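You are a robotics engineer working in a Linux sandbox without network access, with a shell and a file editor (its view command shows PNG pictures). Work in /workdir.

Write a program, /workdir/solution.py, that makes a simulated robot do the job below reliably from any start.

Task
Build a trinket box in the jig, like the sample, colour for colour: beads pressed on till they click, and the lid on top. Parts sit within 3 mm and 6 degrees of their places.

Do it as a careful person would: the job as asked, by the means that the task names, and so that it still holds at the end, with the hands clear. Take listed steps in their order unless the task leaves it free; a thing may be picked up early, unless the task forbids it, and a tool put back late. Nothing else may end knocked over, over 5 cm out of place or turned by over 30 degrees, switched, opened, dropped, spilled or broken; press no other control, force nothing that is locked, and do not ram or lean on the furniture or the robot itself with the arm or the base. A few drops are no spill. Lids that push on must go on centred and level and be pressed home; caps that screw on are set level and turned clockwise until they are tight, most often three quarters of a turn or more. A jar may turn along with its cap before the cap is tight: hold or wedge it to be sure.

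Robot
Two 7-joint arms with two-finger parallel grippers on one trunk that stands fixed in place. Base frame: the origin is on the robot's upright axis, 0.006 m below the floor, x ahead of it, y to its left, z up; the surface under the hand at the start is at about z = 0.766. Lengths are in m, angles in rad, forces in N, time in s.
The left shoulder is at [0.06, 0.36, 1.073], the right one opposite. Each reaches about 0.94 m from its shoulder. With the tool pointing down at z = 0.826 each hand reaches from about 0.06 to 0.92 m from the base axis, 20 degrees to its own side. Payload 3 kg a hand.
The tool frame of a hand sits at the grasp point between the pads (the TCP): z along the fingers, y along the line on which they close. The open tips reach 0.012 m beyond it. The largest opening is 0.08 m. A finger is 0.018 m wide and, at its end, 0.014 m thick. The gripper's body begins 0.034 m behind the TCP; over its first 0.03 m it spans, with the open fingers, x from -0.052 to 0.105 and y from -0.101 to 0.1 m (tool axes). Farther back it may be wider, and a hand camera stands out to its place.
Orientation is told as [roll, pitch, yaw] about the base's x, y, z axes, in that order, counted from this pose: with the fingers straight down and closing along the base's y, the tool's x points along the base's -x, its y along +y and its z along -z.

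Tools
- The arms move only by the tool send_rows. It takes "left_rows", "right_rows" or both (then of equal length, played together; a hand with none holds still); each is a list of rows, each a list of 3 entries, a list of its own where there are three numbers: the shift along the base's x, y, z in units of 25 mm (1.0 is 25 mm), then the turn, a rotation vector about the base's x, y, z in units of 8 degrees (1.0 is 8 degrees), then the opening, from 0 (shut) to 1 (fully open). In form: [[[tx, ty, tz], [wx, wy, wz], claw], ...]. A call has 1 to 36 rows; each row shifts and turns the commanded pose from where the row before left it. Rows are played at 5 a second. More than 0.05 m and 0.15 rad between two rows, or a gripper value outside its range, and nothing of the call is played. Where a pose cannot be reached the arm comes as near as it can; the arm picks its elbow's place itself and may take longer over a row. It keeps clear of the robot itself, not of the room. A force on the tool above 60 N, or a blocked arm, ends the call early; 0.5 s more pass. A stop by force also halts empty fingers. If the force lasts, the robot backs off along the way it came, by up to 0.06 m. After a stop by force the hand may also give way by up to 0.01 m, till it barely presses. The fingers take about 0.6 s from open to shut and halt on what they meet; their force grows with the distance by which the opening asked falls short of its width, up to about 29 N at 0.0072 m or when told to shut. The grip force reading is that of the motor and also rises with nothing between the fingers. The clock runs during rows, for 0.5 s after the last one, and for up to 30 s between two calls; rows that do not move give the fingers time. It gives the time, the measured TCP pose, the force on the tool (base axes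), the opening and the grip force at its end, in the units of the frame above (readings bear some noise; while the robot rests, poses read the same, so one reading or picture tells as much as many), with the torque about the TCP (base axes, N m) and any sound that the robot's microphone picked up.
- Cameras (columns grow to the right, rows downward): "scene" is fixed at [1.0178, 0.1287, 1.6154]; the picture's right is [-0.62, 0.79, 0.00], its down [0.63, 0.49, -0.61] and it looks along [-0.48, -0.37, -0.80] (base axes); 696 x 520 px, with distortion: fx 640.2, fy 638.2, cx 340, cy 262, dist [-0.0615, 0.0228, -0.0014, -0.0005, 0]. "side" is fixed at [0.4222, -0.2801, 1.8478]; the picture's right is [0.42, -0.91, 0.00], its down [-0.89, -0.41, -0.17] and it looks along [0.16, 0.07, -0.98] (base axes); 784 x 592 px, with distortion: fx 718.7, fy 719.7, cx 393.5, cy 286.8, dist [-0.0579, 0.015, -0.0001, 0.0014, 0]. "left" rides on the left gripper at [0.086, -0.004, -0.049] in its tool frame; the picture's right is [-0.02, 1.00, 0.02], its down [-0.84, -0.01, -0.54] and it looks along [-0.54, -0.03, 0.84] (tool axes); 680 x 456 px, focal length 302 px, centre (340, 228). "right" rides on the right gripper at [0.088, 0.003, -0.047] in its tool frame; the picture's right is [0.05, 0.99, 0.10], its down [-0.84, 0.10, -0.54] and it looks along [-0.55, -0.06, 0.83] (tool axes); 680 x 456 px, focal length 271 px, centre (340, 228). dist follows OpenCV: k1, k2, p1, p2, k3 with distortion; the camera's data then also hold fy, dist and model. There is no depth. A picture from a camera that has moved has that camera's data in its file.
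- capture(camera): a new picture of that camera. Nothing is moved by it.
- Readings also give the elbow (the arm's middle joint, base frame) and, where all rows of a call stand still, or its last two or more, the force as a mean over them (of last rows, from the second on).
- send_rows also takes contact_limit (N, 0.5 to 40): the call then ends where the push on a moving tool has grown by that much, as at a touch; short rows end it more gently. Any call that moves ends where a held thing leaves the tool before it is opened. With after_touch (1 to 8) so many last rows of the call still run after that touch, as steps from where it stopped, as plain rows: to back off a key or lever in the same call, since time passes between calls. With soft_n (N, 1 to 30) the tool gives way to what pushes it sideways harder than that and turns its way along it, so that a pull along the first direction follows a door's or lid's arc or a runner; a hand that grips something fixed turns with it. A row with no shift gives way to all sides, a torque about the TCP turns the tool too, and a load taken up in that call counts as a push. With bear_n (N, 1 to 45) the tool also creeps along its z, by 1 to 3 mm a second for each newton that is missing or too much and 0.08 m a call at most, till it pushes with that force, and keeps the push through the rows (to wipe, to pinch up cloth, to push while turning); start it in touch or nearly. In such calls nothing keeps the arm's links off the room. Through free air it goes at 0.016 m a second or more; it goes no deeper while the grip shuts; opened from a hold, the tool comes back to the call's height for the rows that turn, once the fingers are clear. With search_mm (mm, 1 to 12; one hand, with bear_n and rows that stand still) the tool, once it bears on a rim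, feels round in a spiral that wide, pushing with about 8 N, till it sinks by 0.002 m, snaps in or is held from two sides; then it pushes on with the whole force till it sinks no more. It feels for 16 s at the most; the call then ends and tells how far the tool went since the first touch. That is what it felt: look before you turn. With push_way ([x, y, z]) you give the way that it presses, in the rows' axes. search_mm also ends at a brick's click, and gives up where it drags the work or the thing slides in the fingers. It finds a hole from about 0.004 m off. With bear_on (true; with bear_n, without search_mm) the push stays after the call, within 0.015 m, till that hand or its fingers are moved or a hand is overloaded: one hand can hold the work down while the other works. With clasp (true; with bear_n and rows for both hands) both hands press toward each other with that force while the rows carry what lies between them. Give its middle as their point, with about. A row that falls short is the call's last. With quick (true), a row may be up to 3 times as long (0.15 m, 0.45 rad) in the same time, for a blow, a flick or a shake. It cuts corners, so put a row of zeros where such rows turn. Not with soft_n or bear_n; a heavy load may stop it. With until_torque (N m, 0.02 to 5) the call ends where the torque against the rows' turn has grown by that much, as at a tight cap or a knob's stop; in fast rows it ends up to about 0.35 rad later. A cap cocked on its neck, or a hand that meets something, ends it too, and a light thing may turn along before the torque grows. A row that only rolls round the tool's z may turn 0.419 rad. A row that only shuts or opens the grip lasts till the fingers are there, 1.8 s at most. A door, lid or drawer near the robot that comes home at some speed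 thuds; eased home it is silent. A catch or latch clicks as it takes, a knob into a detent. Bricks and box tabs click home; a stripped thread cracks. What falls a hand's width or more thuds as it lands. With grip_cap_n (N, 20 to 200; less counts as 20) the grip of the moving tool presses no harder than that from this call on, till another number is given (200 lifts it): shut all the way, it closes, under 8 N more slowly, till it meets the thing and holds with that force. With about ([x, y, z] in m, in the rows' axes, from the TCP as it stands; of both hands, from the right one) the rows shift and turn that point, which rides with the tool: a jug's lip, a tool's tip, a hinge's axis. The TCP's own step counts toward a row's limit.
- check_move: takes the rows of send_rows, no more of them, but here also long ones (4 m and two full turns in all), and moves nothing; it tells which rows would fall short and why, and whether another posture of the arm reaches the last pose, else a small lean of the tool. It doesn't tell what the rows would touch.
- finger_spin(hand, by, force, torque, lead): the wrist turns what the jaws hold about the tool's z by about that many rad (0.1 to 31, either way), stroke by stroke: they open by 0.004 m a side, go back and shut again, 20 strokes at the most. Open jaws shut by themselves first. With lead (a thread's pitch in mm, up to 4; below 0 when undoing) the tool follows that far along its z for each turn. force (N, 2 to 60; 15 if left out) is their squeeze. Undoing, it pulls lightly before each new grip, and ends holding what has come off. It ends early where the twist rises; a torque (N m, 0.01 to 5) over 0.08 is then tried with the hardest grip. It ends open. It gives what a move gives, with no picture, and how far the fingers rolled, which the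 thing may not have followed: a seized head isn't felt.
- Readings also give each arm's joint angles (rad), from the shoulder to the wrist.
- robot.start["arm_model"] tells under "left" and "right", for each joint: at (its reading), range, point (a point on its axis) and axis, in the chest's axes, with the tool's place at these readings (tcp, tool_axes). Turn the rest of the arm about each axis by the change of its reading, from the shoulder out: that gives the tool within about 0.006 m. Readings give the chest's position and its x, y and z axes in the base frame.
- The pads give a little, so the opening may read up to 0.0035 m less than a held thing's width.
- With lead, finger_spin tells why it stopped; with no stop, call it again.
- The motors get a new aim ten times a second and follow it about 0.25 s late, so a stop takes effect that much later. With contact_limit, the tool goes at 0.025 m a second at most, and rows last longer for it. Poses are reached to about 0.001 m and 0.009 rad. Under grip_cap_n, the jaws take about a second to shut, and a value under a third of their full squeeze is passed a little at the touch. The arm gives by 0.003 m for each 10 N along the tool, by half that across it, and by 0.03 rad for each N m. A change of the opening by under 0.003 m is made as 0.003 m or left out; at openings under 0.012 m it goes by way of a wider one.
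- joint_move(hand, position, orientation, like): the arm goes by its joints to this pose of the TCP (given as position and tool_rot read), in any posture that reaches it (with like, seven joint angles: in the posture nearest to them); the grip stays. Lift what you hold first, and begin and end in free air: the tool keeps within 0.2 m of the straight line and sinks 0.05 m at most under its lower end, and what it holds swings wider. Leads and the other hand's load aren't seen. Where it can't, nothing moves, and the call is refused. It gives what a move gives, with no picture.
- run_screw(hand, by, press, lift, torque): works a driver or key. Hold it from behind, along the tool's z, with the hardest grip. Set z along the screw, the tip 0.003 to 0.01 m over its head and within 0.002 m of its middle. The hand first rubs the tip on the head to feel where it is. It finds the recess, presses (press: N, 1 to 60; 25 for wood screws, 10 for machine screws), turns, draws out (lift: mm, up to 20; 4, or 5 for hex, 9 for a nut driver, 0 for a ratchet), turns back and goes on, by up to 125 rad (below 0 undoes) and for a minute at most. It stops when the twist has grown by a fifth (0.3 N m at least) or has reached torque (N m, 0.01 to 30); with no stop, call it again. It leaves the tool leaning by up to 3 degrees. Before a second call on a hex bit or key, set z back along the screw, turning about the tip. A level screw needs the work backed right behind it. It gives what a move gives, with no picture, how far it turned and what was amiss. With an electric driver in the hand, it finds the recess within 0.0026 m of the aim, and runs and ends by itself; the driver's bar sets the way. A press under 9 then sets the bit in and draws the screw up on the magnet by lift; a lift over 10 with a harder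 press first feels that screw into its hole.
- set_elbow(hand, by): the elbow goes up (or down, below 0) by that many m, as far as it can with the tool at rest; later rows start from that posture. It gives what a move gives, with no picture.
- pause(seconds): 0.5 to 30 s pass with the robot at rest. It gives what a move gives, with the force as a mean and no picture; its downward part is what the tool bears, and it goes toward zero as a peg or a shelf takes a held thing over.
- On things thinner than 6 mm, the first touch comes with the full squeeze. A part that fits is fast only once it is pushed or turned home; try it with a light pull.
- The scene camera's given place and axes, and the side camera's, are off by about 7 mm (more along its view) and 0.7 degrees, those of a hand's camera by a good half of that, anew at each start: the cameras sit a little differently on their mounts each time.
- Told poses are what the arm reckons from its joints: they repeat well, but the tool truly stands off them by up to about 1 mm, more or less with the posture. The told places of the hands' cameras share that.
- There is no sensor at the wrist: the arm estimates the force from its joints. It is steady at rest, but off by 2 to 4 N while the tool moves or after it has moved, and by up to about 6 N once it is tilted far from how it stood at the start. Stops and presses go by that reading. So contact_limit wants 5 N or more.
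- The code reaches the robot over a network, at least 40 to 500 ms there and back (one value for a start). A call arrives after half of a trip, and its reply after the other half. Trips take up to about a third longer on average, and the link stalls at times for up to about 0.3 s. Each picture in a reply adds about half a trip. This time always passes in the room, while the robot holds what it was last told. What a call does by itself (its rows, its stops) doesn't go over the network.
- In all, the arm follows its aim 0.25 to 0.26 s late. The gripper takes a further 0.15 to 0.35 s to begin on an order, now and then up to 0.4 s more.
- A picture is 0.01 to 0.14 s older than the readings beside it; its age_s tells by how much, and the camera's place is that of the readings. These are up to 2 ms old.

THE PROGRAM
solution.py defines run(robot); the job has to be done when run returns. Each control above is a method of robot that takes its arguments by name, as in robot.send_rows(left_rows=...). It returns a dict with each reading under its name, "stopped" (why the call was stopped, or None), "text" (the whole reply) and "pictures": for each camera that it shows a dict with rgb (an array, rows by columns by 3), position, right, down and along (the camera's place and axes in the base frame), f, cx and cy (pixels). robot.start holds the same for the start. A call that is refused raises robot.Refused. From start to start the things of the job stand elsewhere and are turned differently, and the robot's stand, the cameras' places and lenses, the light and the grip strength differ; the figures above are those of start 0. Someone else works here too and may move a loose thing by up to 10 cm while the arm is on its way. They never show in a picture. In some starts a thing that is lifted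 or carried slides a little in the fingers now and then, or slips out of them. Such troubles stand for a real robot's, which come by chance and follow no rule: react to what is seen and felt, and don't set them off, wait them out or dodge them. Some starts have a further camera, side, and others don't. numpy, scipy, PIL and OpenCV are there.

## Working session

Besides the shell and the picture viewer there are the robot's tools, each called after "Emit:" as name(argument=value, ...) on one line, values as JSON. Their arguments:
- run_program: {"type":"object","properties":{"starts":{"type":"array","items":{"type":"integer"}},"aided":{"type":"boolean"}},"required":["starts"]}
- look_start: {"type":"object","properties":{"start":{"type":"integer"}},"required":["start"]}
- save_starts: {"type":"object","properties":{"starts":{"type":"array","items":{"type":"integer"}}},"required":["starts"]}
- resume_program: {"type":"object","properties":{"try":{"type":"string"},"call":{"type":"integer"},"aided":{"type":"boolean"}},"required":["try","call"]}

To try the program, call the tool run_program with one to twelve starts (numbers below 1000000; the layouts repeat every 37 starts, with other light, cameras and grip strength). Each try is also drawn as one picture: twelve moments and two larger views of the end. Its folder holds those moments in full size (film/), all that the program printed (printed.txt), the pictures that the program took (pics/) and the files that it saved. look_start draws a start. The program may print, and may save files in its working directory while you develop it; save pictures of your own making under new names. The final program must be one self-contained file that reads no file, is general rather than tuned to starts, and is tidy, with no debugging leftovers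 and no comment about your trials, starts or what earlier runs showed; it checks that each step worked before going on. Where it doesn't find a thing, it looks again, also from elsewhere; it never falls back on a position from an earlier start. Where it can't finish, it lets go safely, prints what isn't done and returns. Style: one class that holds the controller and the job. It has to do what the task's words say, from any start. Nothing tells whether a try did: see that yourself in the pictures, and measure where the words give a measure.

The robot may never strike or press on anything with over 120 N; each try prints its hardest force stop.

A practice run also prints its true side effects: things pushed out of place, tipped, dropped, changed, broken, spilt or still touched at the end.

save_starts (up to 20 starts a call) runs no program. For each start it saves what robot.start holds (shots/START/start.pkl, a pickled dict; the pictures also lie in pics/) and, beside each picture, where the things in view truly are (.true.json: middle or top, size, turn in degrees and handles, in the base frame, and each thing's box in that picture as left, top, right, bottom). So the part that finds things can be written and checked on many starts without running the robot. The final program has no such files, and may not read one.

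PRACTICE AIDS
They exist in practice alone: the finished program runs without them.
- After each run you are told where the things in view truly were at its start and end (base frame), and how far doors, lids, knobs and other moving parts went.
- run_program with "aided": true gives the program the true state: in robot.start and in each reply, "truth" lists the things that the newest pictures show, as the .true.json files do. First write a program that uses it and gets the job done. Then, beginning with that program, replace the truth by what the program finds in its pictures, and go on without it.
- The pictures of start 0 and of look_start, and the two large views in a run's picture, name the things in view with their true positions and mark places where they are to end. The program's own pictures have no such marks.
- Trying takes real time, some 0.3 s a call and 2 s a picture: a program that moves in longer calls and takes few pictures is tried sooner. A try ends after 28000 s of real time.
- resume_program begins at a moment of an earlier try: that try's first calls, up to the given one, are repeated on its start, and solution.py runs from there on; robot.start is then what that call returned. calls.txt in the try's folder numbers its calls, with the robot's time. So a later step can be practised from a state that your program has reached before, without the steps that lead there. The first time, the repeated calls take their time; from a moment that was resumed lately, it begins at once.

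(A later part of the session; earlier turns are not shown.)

```bash
cat /tmp/bash_jobs.1000/1ca242b2948e/stdout | head -130; cat /tmp/bash_jobs.1000/1ca242b2948e/rc
```

```text
Counter({(0, 1): 136, (90, 5): 96, (90, 1): 4, (180, 5): 3, (180, 1): 3, (0, 5): 2})
14 1 1254 90 -119 | .53 .35 .59 .60 .50 | -- - - - .66 | -- - .12 - .66
14 1 1275 90 -119 | .58 .25 .61 .55 .59 | -- - - - .70 | -- -- - - .70
14 1 1296 90 -119 | .43 .30 .60 .53 .56 | -- -- - - .75 | -- -- - - .75
14 1 1317 90 -119 | .53 .27 .59 .62 .58 | -- -- - - .71 | -- - .08 - .70
14 1 1338 90 -119 | .62 .27 .59 .61 .61 | -- -- - - .65 | -- - - - .67
14 1 1359 90 -119 | .52 .31 .62 .56 .62 | -- -- - - .60 | -- - - - .72
14 1 1380 90 -119 | .52 .28 .54 .57 .59 | -- - - - .69 | -- - .07 - .70
14 1 1401 90 -119 | .64 .22 .58 .55 .51 | -- -- - - .80 | -- - .06 - .79
14 1 1422 90 -119 | .54 .09 .59 .54 .49 | -- -- .11 - .72 | -- -- .08 - .72
14 1 1443 90 -119 | .54 .12 .60 .56 .50 | -- -- - - .68 | -- -- .08 - .70
14 1 1464 90 -119 | .51 .16 .59 .59 .52 | -- -- .12 - .71 | -- -- .06 - .74
14 1 1485 90 -119 | .50 .14 .58 .60 .57 | -- -- .11 - .75 | -- - .06 - .73
14 1 1506 90 -119 | .58 .14 .63 .59 .59 | -- -- .14 - .69 | -- - .05 - .71
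14 1 1527 90 -118 | .45 .11 .60 .60 .54 | -- -- .06 - .65 | -- - .08 - .75
14 1 1548 90 -118 | .55 .10 .58 .60 .50 | -- - .10 - .70 | -- -- .06 - .70
14 12 287 90 126 | .64 .38 .63 .58 .74 | -- - .65 - .16 | -- - .64 - .09
14 12 380 90 125 | .62 .40 .58 .57 .74 | -- - .75 - .12 | -- -- .75 - .07
14 12 401 90 125 | .59 .30 .59 .64 .73 | -- - .70 - .11 | -- -- .70 - .06
14 12 422 90 124 | .67 .29 .63 .60 .67 | -- - .73 - .09 | -- -- .71 - .04
14 12 443 90 123 | .60 .27 .58 .59 .69 | -- - .75 - .11 | -- -- .76 - .09
14 12 464 90 122 | .57 .34 .57 .61 .73 | -- - .71 - .10 | -- -- .69 - .03
14 12 485 90 121 | .58 .32 .61 .64 .74 | -- -- .76 - .20 | -- -- .79 - .09
14 12 506 90 118 | .55 .38 .61 .62 .71 | -- -- .76 - .10 | -- -- .77 - .03
14 12 529 90 -136 | .74 .54 .59 .60 .63 | -- .75 .55 .13 .10 | -- .70 .63 .12 .05
14 12 551 90 -46 | .79 .69 .59 .59 .61 | -- .35 .14 .14 .42 | -- .27 .17 .13 .36
14 19 335 90 84 | .62 .56 .30 .60 .64 | -- .01 -- .77 .71 | -- .01 -- .79 .63
14 19 386 90 83 | .69 .67 .26 .69 .64 | -- .03 -- .80 .69 | -- .01 -- .80 .60
14 19 406 90 85 | .73 .61 .21 .64 .71 | -- .01 -- .74 .68 | -- - - .76 .57
14 19 426 90 85 | .62 .54 .24 .59 .69 | -- - -- .85 .60 | -- .01 -- .85 .54
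14 19 446 90 86 | .65 .62 .28 .64 .68 | -- .04 -- .79 .64 | -- .03 -- .81 .49
14 19 514 90 86 | .72 .50 .28 .63 .69 | -- .01 -- .77 .67 | -- .03 -- .77 .53
14 19 565 90 86 | .66 .57 .30 .67 .64 | -- -- - .83 .62 | -- .02 -- .82 .55
14 19 585 90 87 | .71 .53 .23 .60 .64 | -- .03 -- .77 .59 | -- .02 -- .78 .50
14 19 605 90 87 | .68 .51 .26 .68 .66 | -- .02 -- .82 .58 | -- .04 -- .81 .55
14 19 625 90 87 | .69 .51 .29 .60 .58 | -- .05 - .77 .66 | -- .03 -- .79 .48
14 19 645 90 87 | .71 .49 .26 .59 .64 | -- .04 - .77 .71 | -- .02 -- .78 .54
14 19 665 90 87 | .67 .53 .21 .69 .66 | -- .03 -- .85 .49 | -- .04 -- .85 .32
14 19 685 90 87 | .68 .53 .28 .61 .66 | -- .02 -- .81 .53 | -- .05 -- .81 .49
14 19 705 90 87 | .68 .54 .28 .65 .64 | -- .02 - .75 .65 | -- .03 -- .76 .54
14 19 725 90 87 | .68 .55 .26 .63 .60 | -- .03 - .75 .64 | -- .03 -- .77 .52
14 19 745 90 87 | .67 .66 .23 .65 .62 | -- .01 - .79 .65 | -- .01 -- .78 .54
14 19 765 90 87 | .62 .55 .25 .73 .62 | -- .06 - .80 .70 | -- .06 -- .80 .55
14 19 785 90 87 | .68 .57 .22 .68 .64 | -- - - .80 .60 | -- .04 -- .79 .50
14 19 805 90 87 | .69 .65 .27 .65 .61 | - .07 - .71 .60 | - .01 -- .77 .49
14 19 825 90 87 | .64 .52 .26 .65 .63 | -- .01 - .80 .54 | -- .03 -- .81 .54
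14 19 845 90 87 | .64 .54 .25 .64 .66 | -- .04 - .77 .46 | -- .04 -- .76 .34
14 19 865 90 88 | .67 .54 .23 .65 .58 | -- -- -- .83 .56 | -- .04 -- .84 .46
17 13 369 90 -83 | .66 .98 .63 .64 .70 | -- - .06 .83 .28 | -- - .02 .85 .25
17 13 392 180 112 | .81 - .93 .95 .96 | .90 - .74 .70 .54 | .90 - .53 .47 --
17 13 415 90 0 | .62 - .64 .68 .68 | -- - .82 .53 -- | -- - .83 .49 --
17 13 438 90 -90 | .55 - .58 .61 .67 | -- - .09 .73 .52 | -- - .04 .73 .43
17 13 461 180 173 | .83 - .91 .92 .97 | .89 - .84 .66 .54 | .89 - .60 .46 --
17 13 484 90 17 | .78 - .86 .74 .75 | -- - .74 .04 -- | -- - .74 .06 --
17 13 549 180 88 | .79 .88 .90 .95 .95 | .88 .85 .80 .69 .50 | .88 .60 .58 .42 .03
17 13 574 90 cat: /tmp/bash_jobs.1000/1ca242b2948e/rc: No such file or directory
```

```bash
cd /workdir && cat src/a_head.py src/b_geom.py src/c_shapes.py
```

```text
"""Build the trinket box in the jig: bars on the dowels in the sample's order, beads, lid.

Things are found by colour and measured by fitting their edges in the hand cameras' pictures.
The hand cameras are first calibrated on the jig, which also gives the table's height and the
size of the kit. Lengths are in metres, except in the kit's drawings, which are in millimetres.
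"""
from collections import Counter
from itertools import permutations, product
from types import SimpleNamespace as Record

import cv2
import numpy as np
from numpy.linalg import inv, norm
from scipy.ndimage import gaussian_filter1d, maximum_filter1d
from scipy.optimize import least_squares
from scipy.spatial import cKDTree
from scipy.spatial.transform import Rotation

MM = 0.001
DEG = np.pi / 180

# The robot.
SIDE = {'right': -1, 'left': 1}
OTHER = {'right': 'left', 'left': 'right'}
UPPER_ARM, FOREARM = 0.3266, 0.3928
ARM_LENGTH = 0.7185         # shoulder to wrist, nearly stretched
WRIST_OFFSET = 0.088        # wrist to the tool's axis
TOOL_LENGTH = 0.207         # wrist to TCP along that axis
TWIST_RANGE = (-3.55, 1.98)  # of the last joint, less a margin
REST_POSTURE = [0, -0.6, 0, 2.75, 0, 1.0, 0]
FULL_GAP = 0.08
ROW_SHIFT, ROW_TURN, MAX_ROWS = 0.025, 8 * DEG, 36

# The room.
ROUGH_TABLE = 0.766
WORK_AREA = ((0.36, 1.0), (-0.8, 0.56))
TRAVEL_HEIGHT = 0.135       # of the TCP over the table: clears the dowels and the sample
CARRY_HEIGHT = 0.033        # of a carried part's underside: clears the loose parts
CLUTTER_HEIGHT = 0.085      # taken for whatever stands behind the jig
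BACK = 0.172                # from the jig's middle to the table's back part, where things overhang
PAPER = ((-0.175, 0.06), (-0.36, 0.25))     # where parts may be laid down, from the jig's middle

# The way of working.
SIGHT = 1.35                # how far to the side a camera sees things well, in camera heights
TOUCH = 7                   # newtons that end a guarded move
PRESS = 50                  # newtons on a bead at the most
HOVER = 0.004               # of a part over the dowels' tips, where it is lined up
TIP_DEPTH = 0.004           # how far a tilted bar goes onto the dowels
FEELERS = ((0, 0), (0, 0), (1.3, 0), (-1.3, 0), (0, 1.3), (0, -1.3))   # millimetres aside at which a part is tried on
RELEASE = 0.005             # how much wider than a part the fingers open to let it go
MOST_TRIES = 16             # takings, strokes and looks for one part
DETOUR = 6                  # the cost of laying a part down and taking it anew

# The kit, in millimetres at its nominal size.
COLOURS = ('purple', 'plain', 'green', 'pink')
WALL_STEPS = 2 * len(COLOURS)
BAR_LENGTH, BAR_WIDTH, BAR_HEIGHT = 114, 14.3, 12
HOLE = 48                   # holes from a bar's middle, dowels from the floor's centre lines
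FLOOR_TOP, SILL_TOP, WALL_TOP, DOWEL_TOP = 6, 18, 66, 76.3
BOARD = 72                  # half the side of the jig's board
BEAD_RADIUS, BEAD_HEIGHT = 8.7, 17
LID_WIDTH, LID_CLEAT, LID_TOP, KNOB_RADIUS, KNOB_TOP = 74, 5.2, 9.1, 8.6, 30
CARD = 5                    # thickness of what the sample stands on


# ---------------------------------------------------------------- poses

def pose(at=(0, 0, 0), yaw=0.0, pitch=0.0, roll=0.0):
    """A 4 x 4 pose: rolled about x, pitched about y, turned about z, then shifted."""
    (ca, cb, cc), (sa, sb, sc) = np.cos([yaw, pitch, roll]), np.sin([yaw, pitch, roll])
    return np.array([[ca * cb, ca * sb * sc - sa * cc, ca * sb * cc + sa * sc, at[0]],
                     [sa * cb, sa * sb * sc + ca * cc, sa * sb * cc - ca * sc, at[1]],
                     [-sb, cb * sc, cb * cc, at[2]],
                     [0, 0, 0, 1.0]])


def nudge(step):
    """The pose for a step [x, y, z, roll, pitch, yaw]."""
    return pose(step[:3], step[5], step[4], step[3])


def shifted(frame, by):
    moved = frame.copy()
    moved[:3, 3] += by
    return moved


def raised(frame, by):
    return shifted(frame, (0, 0, by))


def apply(frame, points):
    return np.asarray(points) @ frame[:3, :3].T + frame[:3, 3]


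def yaw_of(frame):
    return np.arctan2(-frame[0, 1], frame[1, 1])


def tilt_of(frame):
    return np.arccos(np.clip(frame[2, 2], -1, 1))


def turn_between(a, b):
    return Rotation.from_matrix(b[:3, :3] @ a[:3, :3].T).as_rotvec()


def apart(a, b):
    """Distance of two poses along the table."""
    return norm(a[:2, 3] - b[:2, 3])


def wrapped(angle, period=2 * np.pi):
    return (angle + period / 2) % period - period / 2


def block(x, y, z, frame=np.eye(4)):
    """A box given by its spans in a frame, as (pose of its middle, half sizes)."""
    spans = np.array([x, y, z], float)
    return frame @ pose(spans.mean(1)), np.ptp(spans, axis=1) / 2


def corners(box, margin=0.0):
    return apply(box[0], (box[1] + margin) * np.array(list(product((-1, 1), repeat=3))))


# ---------------------------------------------------------------- drawings
# A drawing has edges that a camera can see, and solids (boxes) that hide edges and block the hand.
# An edge is a 'line' through its points, or the outline ('hull') of the convex body they span.

def ring(radius, z, stretch=0.0):
    """A closed level circle; with stretch, its two halves are drawn apart along x."""
    angle = (np.arange(25) + 0.5) * 15 * DEG
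    return np.c_[radius * np.cos(angle) + stretch * np.sign(np.cos(angle)),
                 radius * np.sin(angle), np.full(25, z)]


def turned(profile):
    return 'hull', np.vstack([ring(radius, z) for radius, z in profile])


def rectangle(x, y, z):
    return 'line', np.array([[x[i], y[j], z] for i, j in ((0, 0), (1, 0), (1, 1), (0, 1), (0, 0))], float)


def assembled(pieces):
    """One drawing from (drawing, pose) pairs."""
    return Record(edges=[(kind, apply(at, points)) for piece, at in pieces for kind, points in piece.edges],
                  solids=[(at @ middle, half) for piece, at in pieces for middle, half in piece.solids])


def bar_drawing(drilled=True):
    top = ring(BAR_WIDTH / 2, BAR_HEIGHT, (BAR_LENGTH - BAR_WIDTH) / 2)
    edges = [('line', top)]
    if drilled:
        edges += [('hull', np.vstack([top, top * (1, 1, 0)]))]
        edges += [('line', ring(2.55, BAR_HEIGHT) + (x, 0, 0)) for x in (-HOLE, HOLE)] * 3
    return Record(edges=edges, solids=[block((-55.5, 55.5), (-7.1, 7.1), (0, BAR_HEIGHT))])


def bead_drawing():
    profile = [(7.1, 0), (8.2, 2.6), (8.7, 5.5), (8.9, 8.5), (8.7, 12), (8, 14.6), (6.2, 16.7), (4, 17.4)]
    return Record(edges=[turned(profile)], solids=[block((-7, 7), (-7, 7), (0, 15))])


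def lid_drawing():
    half = LID_WIDTH / 2
    edges = [('line', np.array([[-52, y, LID_TOP], [52, y, LID_TOP]])) for y in (-half, half)]
    tip = np.roll(ring(4.7, LID_TOP, 52.2)[:24], 5, axis=0)[:10]
    edges += [('line', tip * (end, 1, 1) + (0, (stick - 3.5) * 9.14, 0)) for stick in range(8) for end in (-1, 1)]
    edges += [turned([(8.3, LID_TOP), (8.8, 26), (7.3, KNOB_TOP)])]
    return Record(edges=edges, solids=[block((-56, 56), (-half, half), (0, LID_TOP)),
                                       block((-6, 6), (-6, 6), (0, KNOB_TOP - 1))])


def floor_drawing():
    """The stick floor with its two sills, which run along x, and its four dowels."""
    seams = [('line', np.array([[x, -40, FLOOR_TOP], [x, 40, FLOOR_TOP]])) for x in (np.arange(10) - 4.5) * 10.22]
    sticks = Record(edges=seams, solids=[block((-56, 56), (-56, 56), (0, FLOOR_TOP))])
    dowel = Record(edges=[turned([(2.3, SILL_TOP), (2.3, 72), (0.85, DOWEL_TOP)])],
                   solids=[block((-1.5, 1.5), (-1.5, 1.5), (0, 72)), block((-0.5, 0.5), (-0.5, 0.5), (72, 76))])
    return assembled([(sticks, pose())]
                     + [(bar_drawing(drilled=False), pose((0, y, FLOOR_TOP))) for y in (-HOLE, HOLE)]
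                     + [(dowel, pose((x, y, 0))) for x, y in product((-HOLE, HOLE), repeat=2)])


def jig_drawing():
    span = (-BOARD, BOARD)
    board = Record(edges=[rectangle(span, span, 0.4)], solids=[block(span, span, (0, 0.3))])
    x, y = (58.3, BOARD), (-30.2, 30.2)
    fence = Record(edges=[rectangle(x, y, FLOOR_TOP)], solids=[block(x, y, (0, FLOOR_TOP))])
    return assembled([(board, pose())] + [(fence, pose(yaw=side * np.pi / 2)) for side in range(4)])


def bar_seat(layer, side):
    """Where a bar belongs on the floor; the lowest layer lies across the sills."""
    return pose(yaw=(layer + 1) % 2 * np.pi / 2) @ pose((0, side * HOLE, SILL_TOP + layer * BAR_HEIGHT))


BEAD_SEATS = [pose((x, y, WALL_TOP)) for x, y in product((HOLE, -HOLE), repeat=2)]
LID_SEAT = pose((0, 0, WALL_TOP - LID_CLEAT), np.pi / 2)


def sample_drawing():
    walls = Record(edges=[], solids=[block((-56, 56), (-56, 56), (0, WALL_TOP - 1)), block((-60, 60), (-60, 60), (-CARD, 3))])
    return assembled([(walls, pose()), (lid_drawing(), LID_SEAT)] + [(bead_drawing(), seat) for seat in BEAD_SEATS])


def edgewise_bar_drawing():
    bar = bar_drawing()
    return assembled([(Record(edges=bar.edges[1:2], solids=bar.solids), pose((0, BAR_HEIGHT / 2, BAR_WIDTH / 2), roll=np.pi / 2))])


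LYING = pose((-BEAD_HEIGHT / 2, 0, BEAD_RADIUS), pitch=np.pi / 2)
DRAWINGS = {'bar': bar_drawing(), 'bead': bead_drawing(), 'lid': lid_drawing(),
            'edgewise bar': edgewise_bar_drawing(), 'lying bead': assembled([(bead_drawing(), LYING)]),
            'floor': floor_drawing(), 'jig': jig_drawing(), 'sample': sample_drawing()}


def finger_blocks(gap):
    """The fingers in the tool's frame: pad, elbow and root of each."""
    steps = ((0.009, 0, 0.014, -0.006, 0.012), (0.01, 0.009, 0.02, -0.014, -0.006), (0.011, 0.012, 0.026, -0.034, -0.014))
    return [block((-half, half), (side * (gap / 2 + inner), side * (gap / 2 + outer)), (back, front))
            for side in (-1, 1) for half, inner, outer, back, front in steps]


HAND_BLOCKS = [block((-0.019, 0.019), (-0.102, 0.102), (-0.06, -0.034)),     # gripper body
               block((-0.028, 0.028), (-0.104, 0.104), (-0.11, -0.055)),
               block((-0.053, -0.02), (-0.018, 0.018), (-0.082, -0.043)),    # box on its back
               block((0.07, 0.117), (-0.022, 0.022), (-0.085, -0.046)),      # camera
               block((0.02, 0.08), (-0.01, 0.01), (-0.1, -0.066)),           # its bracket
               block((-0.05, 0.05), (-0.05, 0.05), (-0.25, -0.1))]           # flange
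HAND_CORNERS = np.vstack([corners(box) for box in HAND_BLOCKS + finger_blocks(0)])
```

```bash
cd /workdir && cat src/d_vision.py src/e_arm.py
```

```text
# ---------------------------------------------------------------- pictures

def view_of(picture):
    """A picture with its camera's pose and lens."""
    frame = pose(picture['position'])
    frame[:3, :3] = Rotation.from_matrix(np.c_[picture['right'], picture['down'], picture['along']]).as_matrix()
    rgb = np.asarray(picture['rgb'], np.float32)
    return Record(rgb=rgb, frame=frame, focal=np.array([picture['f'], picture.get('fy', picture['f'])]),
                  centre=np.array([picture['cx'], picture['cy']]), bulge=picture.get('dist', (0, 0))[:2],
                  clear=np.ones(rgb.shape[:2], np.float32), in_front=[])


def pixels(view, in_camera):
    flat = in_camera[..., :2] / np.maximum(in_camera[..., 2:], 0.005)
    square = np.minimum((flat ** 2).sum(-1, keepdims=True), 1)
    return flat * (1 + view.bulge[0] * square + view.bulge[1] * square ** 2) * view.focal + view.centre


def project(view, points):
    return pixels(view, apply(inv(view.frame), points))


def read(image, at):
    """An image's values at a 2-d array of pixel positions; zero outside of it."""
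    return cv2.remap(image, at.astype(np.float32), None, cv2.INTER_LINEAR)


def read_at(view, image, points):
    return read(image, project(view, points)[None])[0]


def blanked(view, boxes, margin):
    """The part of a picture that is clear of the hand and of these boxes."""
    mask = view.clear.copy()
    for box in boxes:
        cv2.fillConvexPoly(mask, cv2.convexHull(project(view, corners(box, margin)).round().astype(np.int32)), 0)
    return mask


def level_grid(area, z, step):
    x, y = np.meshgrid(np.arange(*area[0], step), np.arange(*area[1], step), indexing='ij')
    return np.dstack([x, y, np.full_like(x, z)])


def around(frame, distance):
    return [(middle - distance, middle + distance) for middle in frame[:2, 3]]


def tints(rgb):
    """Redness and yellowness, which hardly depend on brightness."""
    red, green, blue = np.moveaxis(np.log(rgb + 0.06), -1, 0)
    return red - green, (red + green) / 2 - blue


def paper_colour(view, grid):
    """The commonest pale colour at a grid of points: that of the paper on the table."""
    at = project(view, grid)
    seen = read(view.rgb, at)[read(view.clear, at) > 0.99]
    if len(seen) < 200:
        seen = view.rgb[::4, ::4].reshape(-1, 3)
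    seen = seen[seen.sum(1) >= np.percentile(seen.sum(1), 35)]
    red, yellow = tints(seen / 200)
    count, reds, yellows = np.histogram2d(red, yellow, 60, [(-0.45, 0.45)] * 2)
    i, j = np.unravel_index(cv2.GaussianBlur(count, (0, 0), 1.5).argmax(), count.shape)
    off = np.hypot(red - reds[i:i + 2].mean(), yellow - yellows[j:j + 2].mean())
    return np.median(seen[off <= max(0.04, off.min())], axis=0)


def sort_colours(view, paper):
    """Balance a picture on the paper's colour and mark the kit's colours in it."""
    view.balanced = view.rgb / paper.astype(np.float32)
    smooth = cv2.GaussianBlur(view.balanced, (0, 0), 0.8)
    red, yellow = tints(smooth)
    hue, depth = np.arctan2(yellow, red) / DEG, np.hypot(red, yellow)
    ranges = {'red': (-62, 38, 0.17), 'green': (112, 175, 0.3), 'plain': (52, 108, 0.17), 'bead': (68, 104, 0.62)}
    view.colours = {name: ((hue > low) & (hue <= high) & (depth > least)).astype(np.float32)
                    for name, (low, high, least) in ranges.items()}
    view.colours['paper'] = ((depth < 0.14) & (smooth.mean(2) > 0.45)).astype(np.float32)


def pinkness(balanced):
    """Above zero for pink and below it for purple, also where a picture is too bright."""
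    red, green, blue = np.moveaxis(np.log(balanced + 0.06), -1, 0)
    return green - blue + 1.5 * (red - blue) + 0.33


# ---------------------------------------------------------------- finding by colour

def patch(length, width, at=(0, 0)):
    """Points that fill a rectangle."""
    x, y = np.meshgrid(np.arange(0.5, length) - length / 2, np.arange(0.5, width) - width / 2)
    return np.c_[x.ravel(), y.ravel()] + at


def disc(outer, inner=0, at=(0, 0)):
    points = patch(2 * outer, 2 * outer)
    return points[(norm(points, axis=1) < outer) & (norm(points, axis=1) >= inner)] + at


def both_sides(points):
    return np.vstack([points, -points])


def at_height(points, z):
    return np.c_[points, np.full(len(points), z)]


def bar_pattern(colour):
    """A pattern lists (colour, points, weight): where a thing seen from above has a colour, and where not."""
    return [(colour, patch(108, 10), 1), (colour, both_sides(patch(100, 5, (0, 14))), -0.45),
            (colour, both_sides(patch(8, 12, (63, 0))), -0.25)]


BEAD_PATTERN = [('bead', disc(7), 0.6), ('bead', disc(17, 12), -0.6), ('plain', disc(7), 0.4), ('plain', disc(17, 12), -0.4)]
LID_PATTERN = [('red', disc(21), 0.5), ('plain', both_sides(patch(26, 70, (42, 0))), 0.5),
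               ('plain', both_sides(patch(110, 8, (0, 44))), -0.2), ('plain', both_sides(patch(8, 70, (64, 0))), -0.2)]
SAMPLE_PATTERN = [('red', disc(21), 0.35), ('plain', both_sides(patch(26, 70, (42, 0))), 0.2),
                  ('bead', np.vstack([disc(6, at=seat[:2, 3]) for seat in BEAD_SEATS]), 0.45),
                  ('bead', both_sides(patch(60, 10, (0, HOLE))), -0.3)]
JIG_PATTERN = [('plain', patch(140, 140), 0.5), ('red', disc(25), -1),
               ('plain', both_sides(np.vstack([patch(140, 10, (0, 66)), patch(10, 140, (66, 0))])), 0.5),
               ('plain', both_sides(np.vstack([patch(160, 10, (0, 79)), patch(10, 160, (79, 0))])), -1)]

# For each kind and tone: the pattern, its height, the step of its turns, the room that one takes, and how many there are.
SOUGHT = {('lid', None): (LID_PATTERN, LID_TOP, 6, (70, 50), 1),
          ('bar', 'red'): (bar_pattern('red'), 7, 4, (80, 11), 4),
          ('bar', 'green'): (bar_pattern('green'), 7, 4, (80, 11), 2),
          ('bar', 'plain'): (bar_pattern('plain'), 7, 4, (80, 11), 2),
          ('bead', None): (BEAD_PATTERN, 9, 180, (13, 13), 4)}


def tone_of(colour):
    return 'red' if colour in ('pink', 'purple') else colour


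def match(view, pattern, area, z, scale, yaws, mask=None, step=2 * MM):
    """How well a pattern fits at each place of a level area: the places, scores and best turns."""
    grid = level_grid(area, z, step)
    at = project(view, grid)
    mask = view.clear if mask is None else mask
    maps = {colour: read(view.colours[colour] * mask, at) for colour, _, _ in pattern}
    half = int(max(norm(points, axis=1).max() for _, points, _ in pattern) * scale / step) + 2
    scores = []
    for yaw in yaws:
        kernels = {colour: np.zeros((2 * half + 1,) * 2, np.float32) for colour in maps}
        for colour, points, weight in pattern:
            cells = np.round(points @ pose(yaw=yaw)[:2, :2].T * scale / step).astype(int) + half
            np.add.at(kernels[colour], tuple(cells.T), weight / len(points))
        scores.append(sum(cv2.filter2D(maps[colour], -1, kernels[colour], borderType=cv2.BORDER_CONSTANT)
                          for colour in maps))
    return grid, np.max(scores, 0), np.asarray(yaws)[np.argmax(scores, 0)]


def peaks(matched, least, spacing, most):
    """The best matches as (score, pose); none lies within another's spacing (along it, across it)."""
    grid, score, yaw = matched
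    found = []
    while len(found) < most and score.max() > least:
        best = np.unravel_index(score.argmax(), score.shape)
        found.append((float(score[best]), pose(grid[best], yaw[best])))
        score = np.where((abs(apply(inv(found[-1][1]), grid)[..., :2]) < spacing).all(-1), 0, score)
    return found


def match_in_space(views, masks, pattern, scale, seeds, spread):
    """The score and pose at which a pattern fits several pictures best: a random search from some level poses."""
    chance = np.random.default_rng(0)
    terms = [(view, cv2.GaussianBlur(view.colours[colour] * mask, (0, 0), 2), chance.permutation(points)[:60] * scale, weight)
             for (view, mask), (colour, points, weight) in product(zip(views, masks), pattern)]
    best = np.array([[*seed[:3, 3], yaw_of(seed), 0, 0] for seed in seeds])
    for width in np.geomspace(1, 0.05, 16):
        tries = np.vstack([best] + [best + chance.normal(size=best.shape) * spread * width for _ in range(40)])
        axes = Rotation.from_euler('ZYX', tries[:, 3:]).as_matrix().transpose(0, 2, 1)[:, :2]
        score = sum(weight * read(image, project(view, tries[:, None, :3] + points @ axes)).mean(1)
                    for view, image, points, weight in terms) / len(views)
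        best = tries[np.argsort(-score)[:25]]
    return score.max(), pose(best[0, :3], *best[0, 3:])


# ---------------------------------------------------------------- measuring by edges

def hidden_by(boxes, points, eye, slack):
    """Which points have one of the boxes between them and the eye, farther off than slack."""
    hidden = np.zeros(len(points), bool)
    for middle, half in boxes:
        into = inv(middle)
        start = apply(into, points)
        way = apply(into, eye) - start
        way = way / norm(way, axis=1, keepdims=True) + 1e-12
        a, b = (-half - start) / way, (half - start) / way
        hidden |= np.maximum(np.minimum(a, b).max(1), slack) < np.maximum(a, b).min(1)
    return hidden


def visible_edges(view, drawing, to_camera, spacing):
    """Points along the edges that the camera sees, and the edges' directions in the picture."""
    points, ahead = [], []
    for kind, line in drawing.edges:
        if kind == 'hull':
            hull = cv2.convexHull(pixels(view, apply(to_camera, line)).astype(np.float32), returnPoints=False)
            line = line[np.append(hull, hull[0])]
        run = np.r_[0, np.cumsum(norm(np.diff(line, axis=0), axis=1))]
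        stops = np.arange(spacing / 2, run[-1] - 0.05, spacing)
        for out, at in ((points, stops), (ahead, stops + 0.05)):
            out.append(np.column_stack([np.interp(at, run, column) for column in line.T]))
    points, ahead = np.vstack(points), np.vstack(ahead)
    in_camera = apply(to_camera, points)
    at = pixels(view, in_camera)
    keep = ((at > 4) & (at < np.array(view.clear.shape[::-1]) - 5)).all(1)
    keep &= ~hidden_by(view.in_front, in_camera, np.zeros(3), 0)
    if len(drawing.solids) > 1:
        keep &= ~hidden_by(drawing.solids, points, inv(to_camera)[:3, 3], 0.8)
    along = pixels(view, apply(to_camera, ahead[keep])) - at[keep]
    return points[keep], along / (norm(along, axis=1, keepdims=True) + 1e-12)


def edge_profiles(shots, x, spread, offsets, spacing):
    """For each edge point: how it moves across its edge with the unknowns, and the contrast along that way."""
    slopes, contrasts = [np.zeros((0, len(x)))], [np.zeros((0, len(offsets)))]
    for view, drawing, place in shots:
        points, along = visible_edges(view, drawing, place(x), spacing)
        if not len(points):
            continue
        at = pixels(view, apply(place(x), points))
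        across = along[:, ::-1] * (-1, 1)
        slopes.append(np.column_stack([((pixels(view, apply(place(x + step), points)) - at) * across).sum(1) * 100
                                       for step in np.diag(spread) / 100]))
        line = at[:, None] + across[:, None] * offsets[:, None]
        line = np.clip(line, 1, np.array(view.clear.shape[::-1]) - 2)
        colour = sum(read(view.balanced, line + side * along[:, None]) for side in (-1, 0, 1)) / 3
        change = gaussian_filter1d(colour, 1.3, axis=1, order=1) / (offsets[1] - offsets[0])
        contrasts.append(norm(change - 0.5 * change.mean(2, keepdims=True), axis=2))
    return np.vstack(slopes), np.vstack(contrasts)


def edginess(contrast):
    return contrast ** 2 / (contrast ** 2 + 0.025 ** 2)


def search_step(slope, contrast, offsets):
    """The step, in spreads, that lays the most points on edges: a random search that narrows down."""
    chance = np.random.default_rng(0)
    some = chance.permutation(len(slope))[:500]
    slope, strength = slope[some], np.sqrt(np.minimum(contrast[some], 0.15))
    tries = chance.normal(size=(1500, slope.shape[1]))
    for _ in range(5):
        shift = (tries @ slope.T - offsets[0]) / (offsets[1] - offsets[0])
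        blurred = gaussian_filter1d(strength, max(1.0, 0.2 * np.median(shift.std(0))), axis=1)
        score = blurred[np.arange(len(slope)), np.clip(shift.round().astype(int), 0, len(offsets) - 1)].mean(1)
        best = tries[np.argsort(-score * (1 - 0.002 * (tries ** 2).sum(1)))[:30]]
        tries = np.repeat(best, 20, axis=0) + chance.normal(size=(600, 30)) @ (best - best.mean(0)) * 0.08
    return best[:5].mean(0)


def fit(shots, spread, search=10, spacing=1.5):
    """Find the unknowns that lay drawings on the edges in pictures.

    A shot is (view, drawing, place), where place(unknowns) takes the drawing into the camera's frame.
    The unknowns are expected near zero, within their spread. Edges are first sought `search` pixels wide.
    Gives the unknowns and the share of the drawings' edges that was found.
    """
    spread = np.asarray(spread, float)
    x = np.zeros(len(spread))
    if search:
        offsets = np.arange(-search, search + 0.1, 0.5)
        slope, contrast = edge_profiles(shots, x, spread, offsets, spacing)
        if len(slope) < 12:
            return x, 0.0
        x = search_step(slope, contrast, offsets) * spread
    offsets = np.arange(-5, 5.1, 0.5)
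    for reach in (3, 2, 1.5, 1.5):
        slope, contrast = edge_profiles(shots, x, spread, offsets, spacing)
        if len(slope) < 12:
            return x, 0.0
        before, here, after = contrast[:, :-2], contrast[:, 1:-1], contrast[:, 2:]
        merit = here * (here >= before) * (here > after) * np.exp(-(offsets[1:-1] / reach) ** 2)
        pick = np.arange(len(slope)), merit.argmax(1)
        bend = np.minimum(before[pick] - 2 * here[pick] + after[pick], -1e-9)
        found = offsets[1:-1][pick[1]] + 0.25 * np.clip((before[pick] - after[pick]) / bend, -1, 1)
        step = np.zeros(len(x))
        for _ in range(6):
            weight = 0.5 * edginess(here[pick]) / (1 + ((slope @ step - found) * 2 / reach) ** 2) ** 2
            step = np.linalg.solve(slope.T @ (slope * weight[:, None]) + np.eye(len(x)),
                                   slope.T @ (weight * found) - x / spread)
        x = x + step * spread
    return x, float(np.mean(edginess(here[pick]) * (abs(slope @ step - found) < 1)))


# ---------------------------------------------------------------- what an arm can do

def tool_pose(at, yaw, lean=0.0, roll=0.0):
    """The tool pointing down, its camera behind it as seen along yaw; lean raises the camera."""
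    return pose(at, yaw, 0, roll) @ pose(pitch=np.pi + lean)


def shoulder(hand):
    return np.array([0.06, 0.36 * SIDE[hand], 1.073])


def bearing(hand, point):
    way = point - shoulder(hand)
    return np.arctan2(way[1], way[0])


def posture(hand, tool):
    """How far the arm is from being stretched, how much its wrist is bent, and the angle of its last joint."""
    x, y, z = apply(inv(tool), shoulder(hand)) + (0, 0, TOOL_LENGTH)
    out = np.hypot(x, y) - WRIST_OFFSET
    span, middle = np.hypot(out, z), np.mean(TWIST_RANGE)
    bend = np.arctan2(out, -z) - np.arccos(min(1, (FOREARM ** 2 + span ** 2 - UPPER_ARM ** 2) / (2 * FOREARM * span))) - 12 * DEG
    return ARM_LENGTH - span, bend, middle + wrapped(SIDE[hand] * np.arctan2(y, x) - middle)


def strain(hand, tool):
    """A cost that grows near the arm's limits and is infinite beyond them."""
    slack, bend, twist = posture(hand, tool)
    margins = np.array([slack / 0.012, (bend - 0.1) / 0.4, min(twist - TWIST_RANGE[0], TWIST_RANGE[1] - twist) / 0.3])
    return np.inf if margins.min() < 0 else np.maximum(0, 1 - margins) ** 2 @ (3, 8, 2)


def within_reach(hand, tool, slack=4 * MM):
    """This pose, drawn level toward the shoulder as far as needed."""
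    inward = -pose(yaw=bearing(hand, tool[:3, 3]))[:3, 0]
    for _ in range(6):
        tool = shifted(tool, inward * max(0, slack - posture(hand, tool)[0]))
    return tool


def swing_and_turn(hand, tool):
    """The tool's tilt, as a rotation vector, and its yaw, counted the way that the wrist can go."""
    axis = np.cross((0, 0, -1), tool[:3, 2])
    swing = axis / (norm(axis) + 1e-12) * np.arctan2(norm(axis), -tool[2, 2])
    yaw = yaw_of(Rotation.from_rotvec(-swing).as_matrix() @ tool[:3, :3])
    middle = bearing(hand, tool[:3, 3]) + SIDE[hand] * np.mean(TWIST_RANGE)
    return swing, middle + wrapped(yaw - middle)


def glide(hand, start, end, stride):
    """Poses, one a row, that lead from start to end and ease in and out."""
    (swing_a, yaw_a), (swing_b, yaw_b) = swing_and_turn(hand, start), swing_and_turn(hand, end)
    way = end[:3, 3] - start[:3, 3]
    rows = max(norm(way) / stride, np.hypot(norm(swing_b - swing_a), yaw_b - yaw_a) / 0.125)
    steps = np.r_[0.5, np.ones(max(0, int(np.ceil(rows - 1.25)))), 0.5, 0.25]
    poses = []
    for share in np.cumsum(steps) / steps.sum():
        tool = tool_pose(start[:3, 3] + share * way, yaw_a + share * (yaw_b - yaw_a))
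        tool[:3, :3] = Rotation.from_rotvec(swing_a + share * (swing_b - swing_a)).as_matrix() @ tool[:3, :3]
        poses.append(tool)
    return poses


def filled(boxes, step=5 * MM):
    """Points on the sides and tops of boxes."""
    points = []
    for middle, half in boxes:
        grid = np.stack(np.meshgrid(*[np.linspace(-1, 1, int(2 * size / step) + 2) for size in half]), -1)
        points.append(apply(middle, grid[(abs(grid[..., :2]).max(-1) == 1) | (grid[..., 2] == 1)] * half))
    return np.vstack(points)


def clearance(boxes, points):
    """The least distance from points to boxes that lie along the axes."""
    return min(np.sqrt((np.maximum(abs(points - middle[:3, 3]) - half, 0) ** 2).sum(1).min(initial=1.0))
               for middle, half in boxes)


def hand_room(hand, tool, gap, points):
    """The least distance from points to the fingers, the hand and the wrist."""
    local = apply(inv(tool), points)
    x, y, _ = apply(inv(tool), shoulder(hand))
    wrist = np.r_[np.array([x, y]) * WRIST_OFFSET / np.hypot(x, y), -TOOL_LENGTH]
    above = local[local[:, 2] < -0.025]
    return min(clearance(finger_blocks(gap), local[abs(local[:, 0]) < 0.02]), clearance(HAND_BLOCKS, above),
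               norm(above - wrist, axis=1).min(initial=1.0) - 0.085)


def crowding(room):
    """A cost that grows as the hand's room shrinks and is infinite without any."""
    return np.inf if room < 0.5 * MM else 3 * max(0, 1 - room / (5 * MM)) ** 2


NO_WAY = Record(cost=np.inf)


def ranked(options):
    """Those options that can be done, the cheapest first."""
    return sorted((option for option in options if option.cost < np.inf), key=lambda option: option.cost)


def cheapest(options):
    return (ranked(options) + [NO_WAY])[0]


# ---------------------------------------------------------------- grips

def grip(cost, lean, tip_height, offset=0, yaw=0, turns=(0, 180), laid=None):
    """The tool's pose in a part's frame, the fingertips so many millimetres over the part's underside.

    The part's turns make no difference to it. A part that is to be laid down otherwise than it was
    taken has the grip for that in laid.
    """
    height = tip_height + 12 * np.cos(lean * DEG) + 9 * abs(np.sin(lean * DEG))
    tool = pose(yaw=yaw * DEG) @ tool_pose((offset * MM, 0, height * MM), 0, lean * DEG)
    return Record(cost=cost, tool=tool, turns=turns, laid=laid, name=(lean, tip_height, offset, yaw))


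ALL_ROUND = range(0, 360, 15)
GRIPS = {'bar': [grip(0.05 * lean + 0.05 * (offset - 8), lean, 2, offset)
                 for lean, offset in product((0, 10, 20, 30, 38, 45), (8, 19, 30))],
         'bead': [grip(0.1 * lean, lean, 2, turns=ALL_ROUND) for lean in (0, 8, 16, 24, 32, 40)],
         'lid': [grip(0.05 * abs(lean - 10), lean, 14, yaw=yaw) for lean, yaw in product((10, 0, 25, 38), range(0, 180, 30))]}


def makeshift_grips(leans, offsets, cost=0.5, **options):
    """Grips that only serve to get a part out of a tight place."""
    return [grip(cost + 0.05 * abs(lean) + 2 * abs(offset / offsets[-1]) + 0.4 * tip, lean, tip, offset, **options)
            for lean, offset, tip in product(leans, offsets, (2, 7.5))]


MOVING_GRIPS = {'bar': GRIPS['bar'] + makeshift_grips((0, 20, 40, -15, -30), (8, 30, 45, -10, -30, -45)),
                'bead': GRIPS['bead'] + makeshift_grips((0, 20, 40, -15), (0, -5), turns=ALL_ROUND),
                'lying bead': [option for yaw in ALL_ROUND for option in
                               makeshift_grips((0, 20, 40, -15), (0, -5), DETOUR if yaw % 90 else 0, yaw=yaw, turns=(0,))],
                'lid': GRIPS['lid'] + [grip(3, -15, 16, yaw=yaw) for yaw in range(0, 180, 30)]}
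MOVING_GRIPS['edgewise bar'] = MOVING_GRIPS['bar']
# A bar on its edge is taken so that the other hand can take it over; a bead is stood up by tilting the hand.
TURNING_GRIPS = {'bar': [grip(0, 0, 2, -36), grip(1, -15, 2, -36)],
                 'bead': [grip(0, 45, 2, 2, turns=(0,), laid=grip(0, -22, 1.5)),
                          grip(0, -22, 2, -3, turns=(180,), laid=grip(0, 45, 1.5))]}
GRIP_WIDTH = {'bar': BAR_WIDTH, 'bead': 2 * BEAD_RADIUS, 'lid': 2 * KNOB_RADIUS}
# Yaws and rolls of the hand against a part that the closing fingers set right.
SKEWS = {'bar': [(0, 0), (-15, 0), (15, 0), (0, -20), (0, 20), (-30, 0), (30, 0)],
         'bead': [(0, 0), (0, -20), (0, 20)], 'lid': [(0, 0)]}
ROLLS = {'bar': sorted(range(-32, 33, 4), key=abs), 'bead': (0,), 'lid': (0,)}   # that the dowels set right
# How far a part may sit off in the fingers: along its own axes, then in yaw, pitch and roll.
PLAY = {kind: np.multiply(play, [MM] * 3 + [DEG] * 3) for kind, play in
        {'bar': (1.5, 0.6, 1.2, 0.4, 2.5, 0.4), 'bead': (1.2, 0.6, 0.4, 0.01, 0.01, 0.01), 'lid': (1.5, 0.6, 1.2, 3, 2, 2)}.items()}
```

```bash
cd /workdir && cat src/f_ctrl.py src/g_calib.py
```

```text
# ---------------------------------------------------------------- the controller and the job

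def loose_part(kind, colour, at, upright=True, astray=False):
    """A part that is still to be fitted. One that is astray does not lie flat on the table."""
    return Record(kind=kind, colour=colour, pose=at, upright=upright, astray=astray)


def shape_of(part):
    return part.kind if part.upright else {'bar': 'edgewise bar', 'bead': 'lying bead'}[part.kind]


def alike(a, b):
    return (a.kind, a.colour) == (b.kind, b.colour)


def name_of(part):
    return f'{part.colour} {part.kind}' if part.colour else part.kind


class Mishap(Exception):
    """Something went otherwise than planned."""


class DeadEnd(Mishap):
    """No way is seen to go on."""


class BoxBuilder:
    def __init__(self, robot):
        self.robot = robot
        self.state = robot.start
        self.claw = {hand: 1.0 for hand in SIDE}
        self.aim = {hand: self.tool(hand) for hand in SIDE}
        self.working = 'right'
        self.held = None
        self.clicked = False
        self.told_mount = {hand: inv(self.tool(hand)) @ view_of(robot.start['pictures'][hand]).frame for hand in SIDE}
        self.mount = dict(self.told_mount)
        self.table = ROUGH_TABLE
        self.scale = 0.97 * MM      # metres to a millimetre of the drawings
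        self.jig = None
        self.jig_for = {}           # the jig's pose as each arm reckons it
        self.floor = None
        self.sample = None
        self.loose = []
        self.steps = []
        self.built = []
        self.clutter = np.zeros((0, 3))
        self.blocked = []           # poses at which the tool met something unforeseen

    # ------------------------------------------------------------ moving

    def tool(self, hand):
        roll, pitch, yaw = self.state[hand + '_tool_rot']
        return pose(self.state[hand + '_position'], yaw, pitch, roll) @ pose(pitch=np.pi)

    def gap(self, hand):
        return self.state[hand + '_finger_gap']

    def command(self, control, **arguments):
        """Call one of the robot's controls and take its readings; a refusal counts as a stop."""
        try:
            self.state = control(**arguments)
        except self.robot.Refused as refusal:
            self.state = dict(self.state, stopped=str(refusal))
        self.clicked |= any(sound in str(self.state.get('heard')) for sound in ('snap', 'click'))

    def follow(self, hand, poses, rest=0, **options):
        """Send the tool through poses, one a row, and let it rest for some rows. True if nothing stopped it."""
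        poses = [self.aim[hand]] + poses
        poses += poses[-1:] * rest
        rows = [[((b[:3, 3] - a[:3, 3]) / ROW_SHIFT).tolist(), (turn_between(a, b) / ROW_TURN).tolist(), self.claw[hand]]
                for a, b in zip(poses, poses[1:])]
        for first in range(0, len(rows), MAX_ROWS):
            self.command(self.robot.send_rows, **{hand + '_rows': rows[first:first + MAX_ROWS]}, **options)
            if self.state['stopped']:
                self.aim[hand] = self.tool(hand)
                return False
        self.aim[hand] = poses[-1]
        return True

    def mend_aim(self, hand):
        """A free tool at rest stands where it was told to, but for the arm's finest step: learn that place from it."""
        aim, tool = self.aim[hand], self.tool(hand)
        shift, turn = tool[:3, 3] - aim[:3, 3], turn_between(aim, tool)
        share = 0.3 if norm(shift) < 1.2 * MM and norm(turn) < 0.6 * DEG else 1.0
        if share == 1: dbg('aim off', (shift * 1000).round(1), (turn / DEG).round(1))
        self.aim[hand] = shifted(aim, share * shift)
        self.aim[hand][:3, :3] = Rotation.from_rotvec(share * turn).as_matrix() @ aim[:3, :3]

    def go(self, hand, path, rest):
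        """Follow a path through free air."""
        if not self.follow(hand, path, rest):
            raise Mishap(f'the {hand} arm was stopped: {self.state["stopped"]}')
        if rest > 1:
            self.mend_aim(hand)

    def move(self, hand, to, stride=0.02, rest=2):
        self.go(hand, glide(hand, self.aim[hand], to, stride), rest)

    def lower(self, hand, to, stride=5 * MM):
        """Go down to a pose, slowly and only until a touch; gives the height that was left."""
        way = self.aim[hand][:3, 3] - to[:3, 3]
        free = self.follow(hand, glide(hand, self.aim[hand], to, stride), 1, contact_limit=TOUCH)
        left = self.tool(hand)[2, 3] - to[2, 3]
        if not free:
            self.aim[hand] = shifted(to, way * np.clip(left / max(way[2], MM), 0, 1))
        return left

    def overhead(self, hand, tool):
        return within_reach(hand, raised(tool, max(0, self.table + TRAVEL_HEIGHT - tool[2, 3])))

    def rise(self, hand, height=TRAVEL_HEIGHT):
        """Go straight up to a height over the table, unless the tool is there already."""
        by = self.table + height - self.aim[hand][2, 3]
        if by > 5 * MM:
            self.go(hand, [within_reach(hand, tool, 0) for tool in glide(hand, self.aim[hand], raised(self.aim[hand], by), 0.016)], 2)

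    def change_to(self, hand):
        """Park the other hand, and place the jig by this arm's reckoning."""
        if self.working not in (None, hand):
            self.park(self.working)
        self.working = hand
        if hand in self.jig_for:
            self.floor = self.jig_for[hand] @ inv(self.jig) @ self.floor
            self.jig, self.table = self.jig_for[hand], self.jig_for[hand][2, 3]

    def travel(self, hand, to):
        """Go up, across above everything, and down to a pose."""
        self.change_to(hand)
        self.rise(hand)
        above = self.overhead(hand, to)
        path = [within_reach(hand, tool) for tool in glide(hand, self.aim[hand], above, 0.036)]
        self.go(hand, path + (glide(hand, above, to, 0.02) if norm(above - to) > 0 else []), 2)

    def winding(self, hand):
        """How far the upper arm is rolled out of its usual posture."""
        return abs(self.state[hand + '_joint angles'][2])

    def park(self, hand):
        """Bring an arm back to its side of the robot and to its usual posture."""
        place = tool_pose((0.38, 0.42 * SIDE[hand], self.table + 0.27), 0)
        self.travel(hand, place)
        if self.winding(hand) > 0.4:
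            self.command(self.robot.joint_move, hand=hand, position=place[:3, 3].tolist(), orientation=[0, 0, 0], like=REST_POSTURE)
            dbg('unwound', self.state['stopped'], self.state[hand + '_joint angles'])
            self.aim[hand] = self.tool(hand)
        self.working = None

    def set_gap(self, hand, gap):
        self.claw[hand] = gap / FULL_GAP
        self.follow(hand, [], 3)

    # ------------------------------------------------------------ looking

    def sized(self, frame):
        """What takes a drawing's millimetres to a thing at this pose."""
        return frame @ np.diag([self.scale] * 3 + [1])

    def in_metres(self, frame):
        return shifted(frame, frame[:3, 3] * (self.scale - 1))

    def seat_of(self, step):
        return self.floor @ self.in_metres(step.seat)

    def entry_height(self, step):
        """How far over its seat a part first meets the dowels, or the lid the beads."""
        return ((WALL_TOP + BEAD_HEIGHT if step.kind == 'lid' else DOWEL_TOP) - step.seat[2, 3]) * self.scale

    def developed(self, camera, picture):
        """A picture with its camera's calibrated pose, what the hand hides of it, and its colours."""
        view = view_of(picture)
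        if camera in SIDE:
            view.tool = view.frame @ inv(self.told_mount[camera])
            view.frame = view.tool @ self.mount[camera]
            blocks = finger_blocks(self.gap(camera)) + HAND_BLOCKS[:1]
            view.in_front = [(inv(self.mount[camera]) @ middle, half + MM) for middle, half in blocks]
            view.clear = blanked(view, [(view.tool @ middle, half) for middle, half in blocks], 2 * MM)
        grid = level_grid(WORK_AREA, self.table, 4 * MM) if self.jig is None else apply(self.jig, level_grid(PAPER, 0, 3 * MM))
        sort_colours(view, paper_colour(view, grid))
        return view

    def look(self, camera):
        return self.developed(camera, self.robot.capture(camera=camera)['pictures'][camera])

    def look_at(self, hand, point, tool, height=TRAVEL_HEIGHT):
        """With the tool turned as given, take a picture that has a point well clear of the open fingers."""
        self.claw[hand] = 1.0
        if self.winding(hand) > 1.2:
            self.park(hand)
        tool = raised(tool, self.table + height - tool[2, 3])
        camera = tool @ self.mount[hand]
        ray = camera[:3, :3] @ (0, -0.2, 1)
        hit = camera[:3, 3] + ray * (point[2] - camera[2, 3]) / ray[2]
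        self.travel(hand, within_reach(hand, shifted(tool, point - hit)))
        return self.look(hand)

    # ------------------------------------------------------------ the jig and the cameras

    def jig_candidates(self, views):
        """Places that look like the jig in these pictures, the likeliest first."""
        votes = 0
        for view in views:
            grid, score, _ = match(view, JIG_PATTERN, WORK_AREA, self.table, self.scale,
                                   np.arange(-45, 45, 10) * DEG, step=5 * MM)
            votes = votes + cv2.dilate(np.maximum(score, 0), np.ones((7, 7))) ** 3
        votes = cv2.GaussianBlur(votes, (0, 0), 2)
        return [at for _, at in peaks((grid, votes, votes * 0), 0.03, (0.1, 0.1), 3)]

    def jig_in(self, view, near):
        """The floor's pose by one picture, and the share of its edges that bear it out."""
        guesses = []
        for z in self.table + np.arange(-0.032, 0.025, 0.006):
            guesses += peaks(match(view, JIG_PATTERN, around(near, 0.15), z, self.scale, np.arange(-45, 45, 3) * DEG),
                             0.3, (0.1, 0.1), 1)
        results = [(None, 0.0)]
        drawing = assembled([(DRAWINGS['floor'], pose()), (DRAWINGS['jig'], pose())])
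        for (_, guess), turn in product(sorted(guesses, key=lambda found: -found[0])[:3], (0, np.pi / 2)):
            def at(x):
                return guess @ pose(x[:3], turn + x[3])
            x, share = fit([(view, drawing, lambda x: inv(view.frame) @ self.sized(at(x)))],
                           [2 * MM, 2 * MM, 4 * MM, 1.5 * DEG], spacing=3)
            results.append((at(x), share))
        return max(results, key=lambda result: result[1])

    def calibrate(self, hand, near, twist):
        """Look at the jig from five sides; find the camera's mounting, the jig's pose and the kit's size."""
        sights = []
        for turn, lean, height in ((0, 0, 0.27), (-70, 20, 0.14), (0, 0, 0.115), (90, -10, 0.125), (170, 35, 0.13)):
            yaw = bearing(hand, near[:3, 3]) - SIDE[hand] * (turn + twist) * DEG
            view = self.look_at(hand, near[:3, 3], tool_pose(near[:3, 3], yaw, lean * DEG), height)
            floor, share = self.jig_in(view, near)
            if share > 0.55:
                sights.append((view, floor))
                near = floor
            elif not sights and share < 0.35:
                break
        if len(sights) < 4:
            return False

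        def solved(x):
            return self.mount[hand] @ nudge(x[:6]), near @ pose(x[6:9], x[9]), self.scale * (1 + x[10])

        def place(x, view):
            mount, floor, scale = solved(x)
            return inv(view.tool @ mount) @ floor @ np.diag([scale] * 3 + [1])

        def misfit(x):
            marks = corners(block((-HOLE, HOLE), (-HOLE, HOLE), (0, SILL_TOP)))
            return np.r_[np.ravel([pixels(view, apply(place(x, view), marks)) - project(view, apply(self.sized(floor), marks))
                                   for view, floor in sights]), x / spread]

        spread = np.r_[[5 * MM] * 3, [0.5 * DEG] * 3, [10 * MM] * 3, DEG, 0.04]
        drawing = assembled([(DRAWINGS['floor'], pose()), (DRAWINGS['jig'], pose())])
        rough = least_squares(misfit, spread * 0, x_scale=spread).x
        fine, share = fit([(view, drawing, lambda x, view=view: place(rough + x, view)) for view, _ in sights], spread, search=0)
        dbg('calib', hand, share, (rough + fine) / np.r_[[MM] * 3, [DEG] * 3, [MM] * 3, DEG, 1], fine / np.r_[[MM] * 3, [DEG] * 3, [MM] * 3, DEG, 1])
        if share > 0.55:
            self.mount[hand], self.jig, self.scale = solved(rough + fine)
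            self.jig_for[hand], self.floor, self.table = self.jig, self.jig, self.jig[2, 3]
        return share > 0.55

    def find_jig(self, hand):
        """Calibrate a hand on the jig; if that fails, look for the jig from other places."""
        views = [self.developed(*item) for item in self.robot.start['pictures'].items()]
        for twist in (0, 20, -20):
            if any(self.calibrate(hand, near, twist) for near in (self.jig_candidates(views) if self.jig is None else [self.jig])):
                return
            points = [np.array([0.68, y, self.table]) for y in (-0.25, -0.1, 0.05)]
            views = [self.look_at(hand, point, tool_pose(point, twist * DEG), 0.3) for point in points] + [self.look('scene')]
        raise Mishap('the jig was not found')
```

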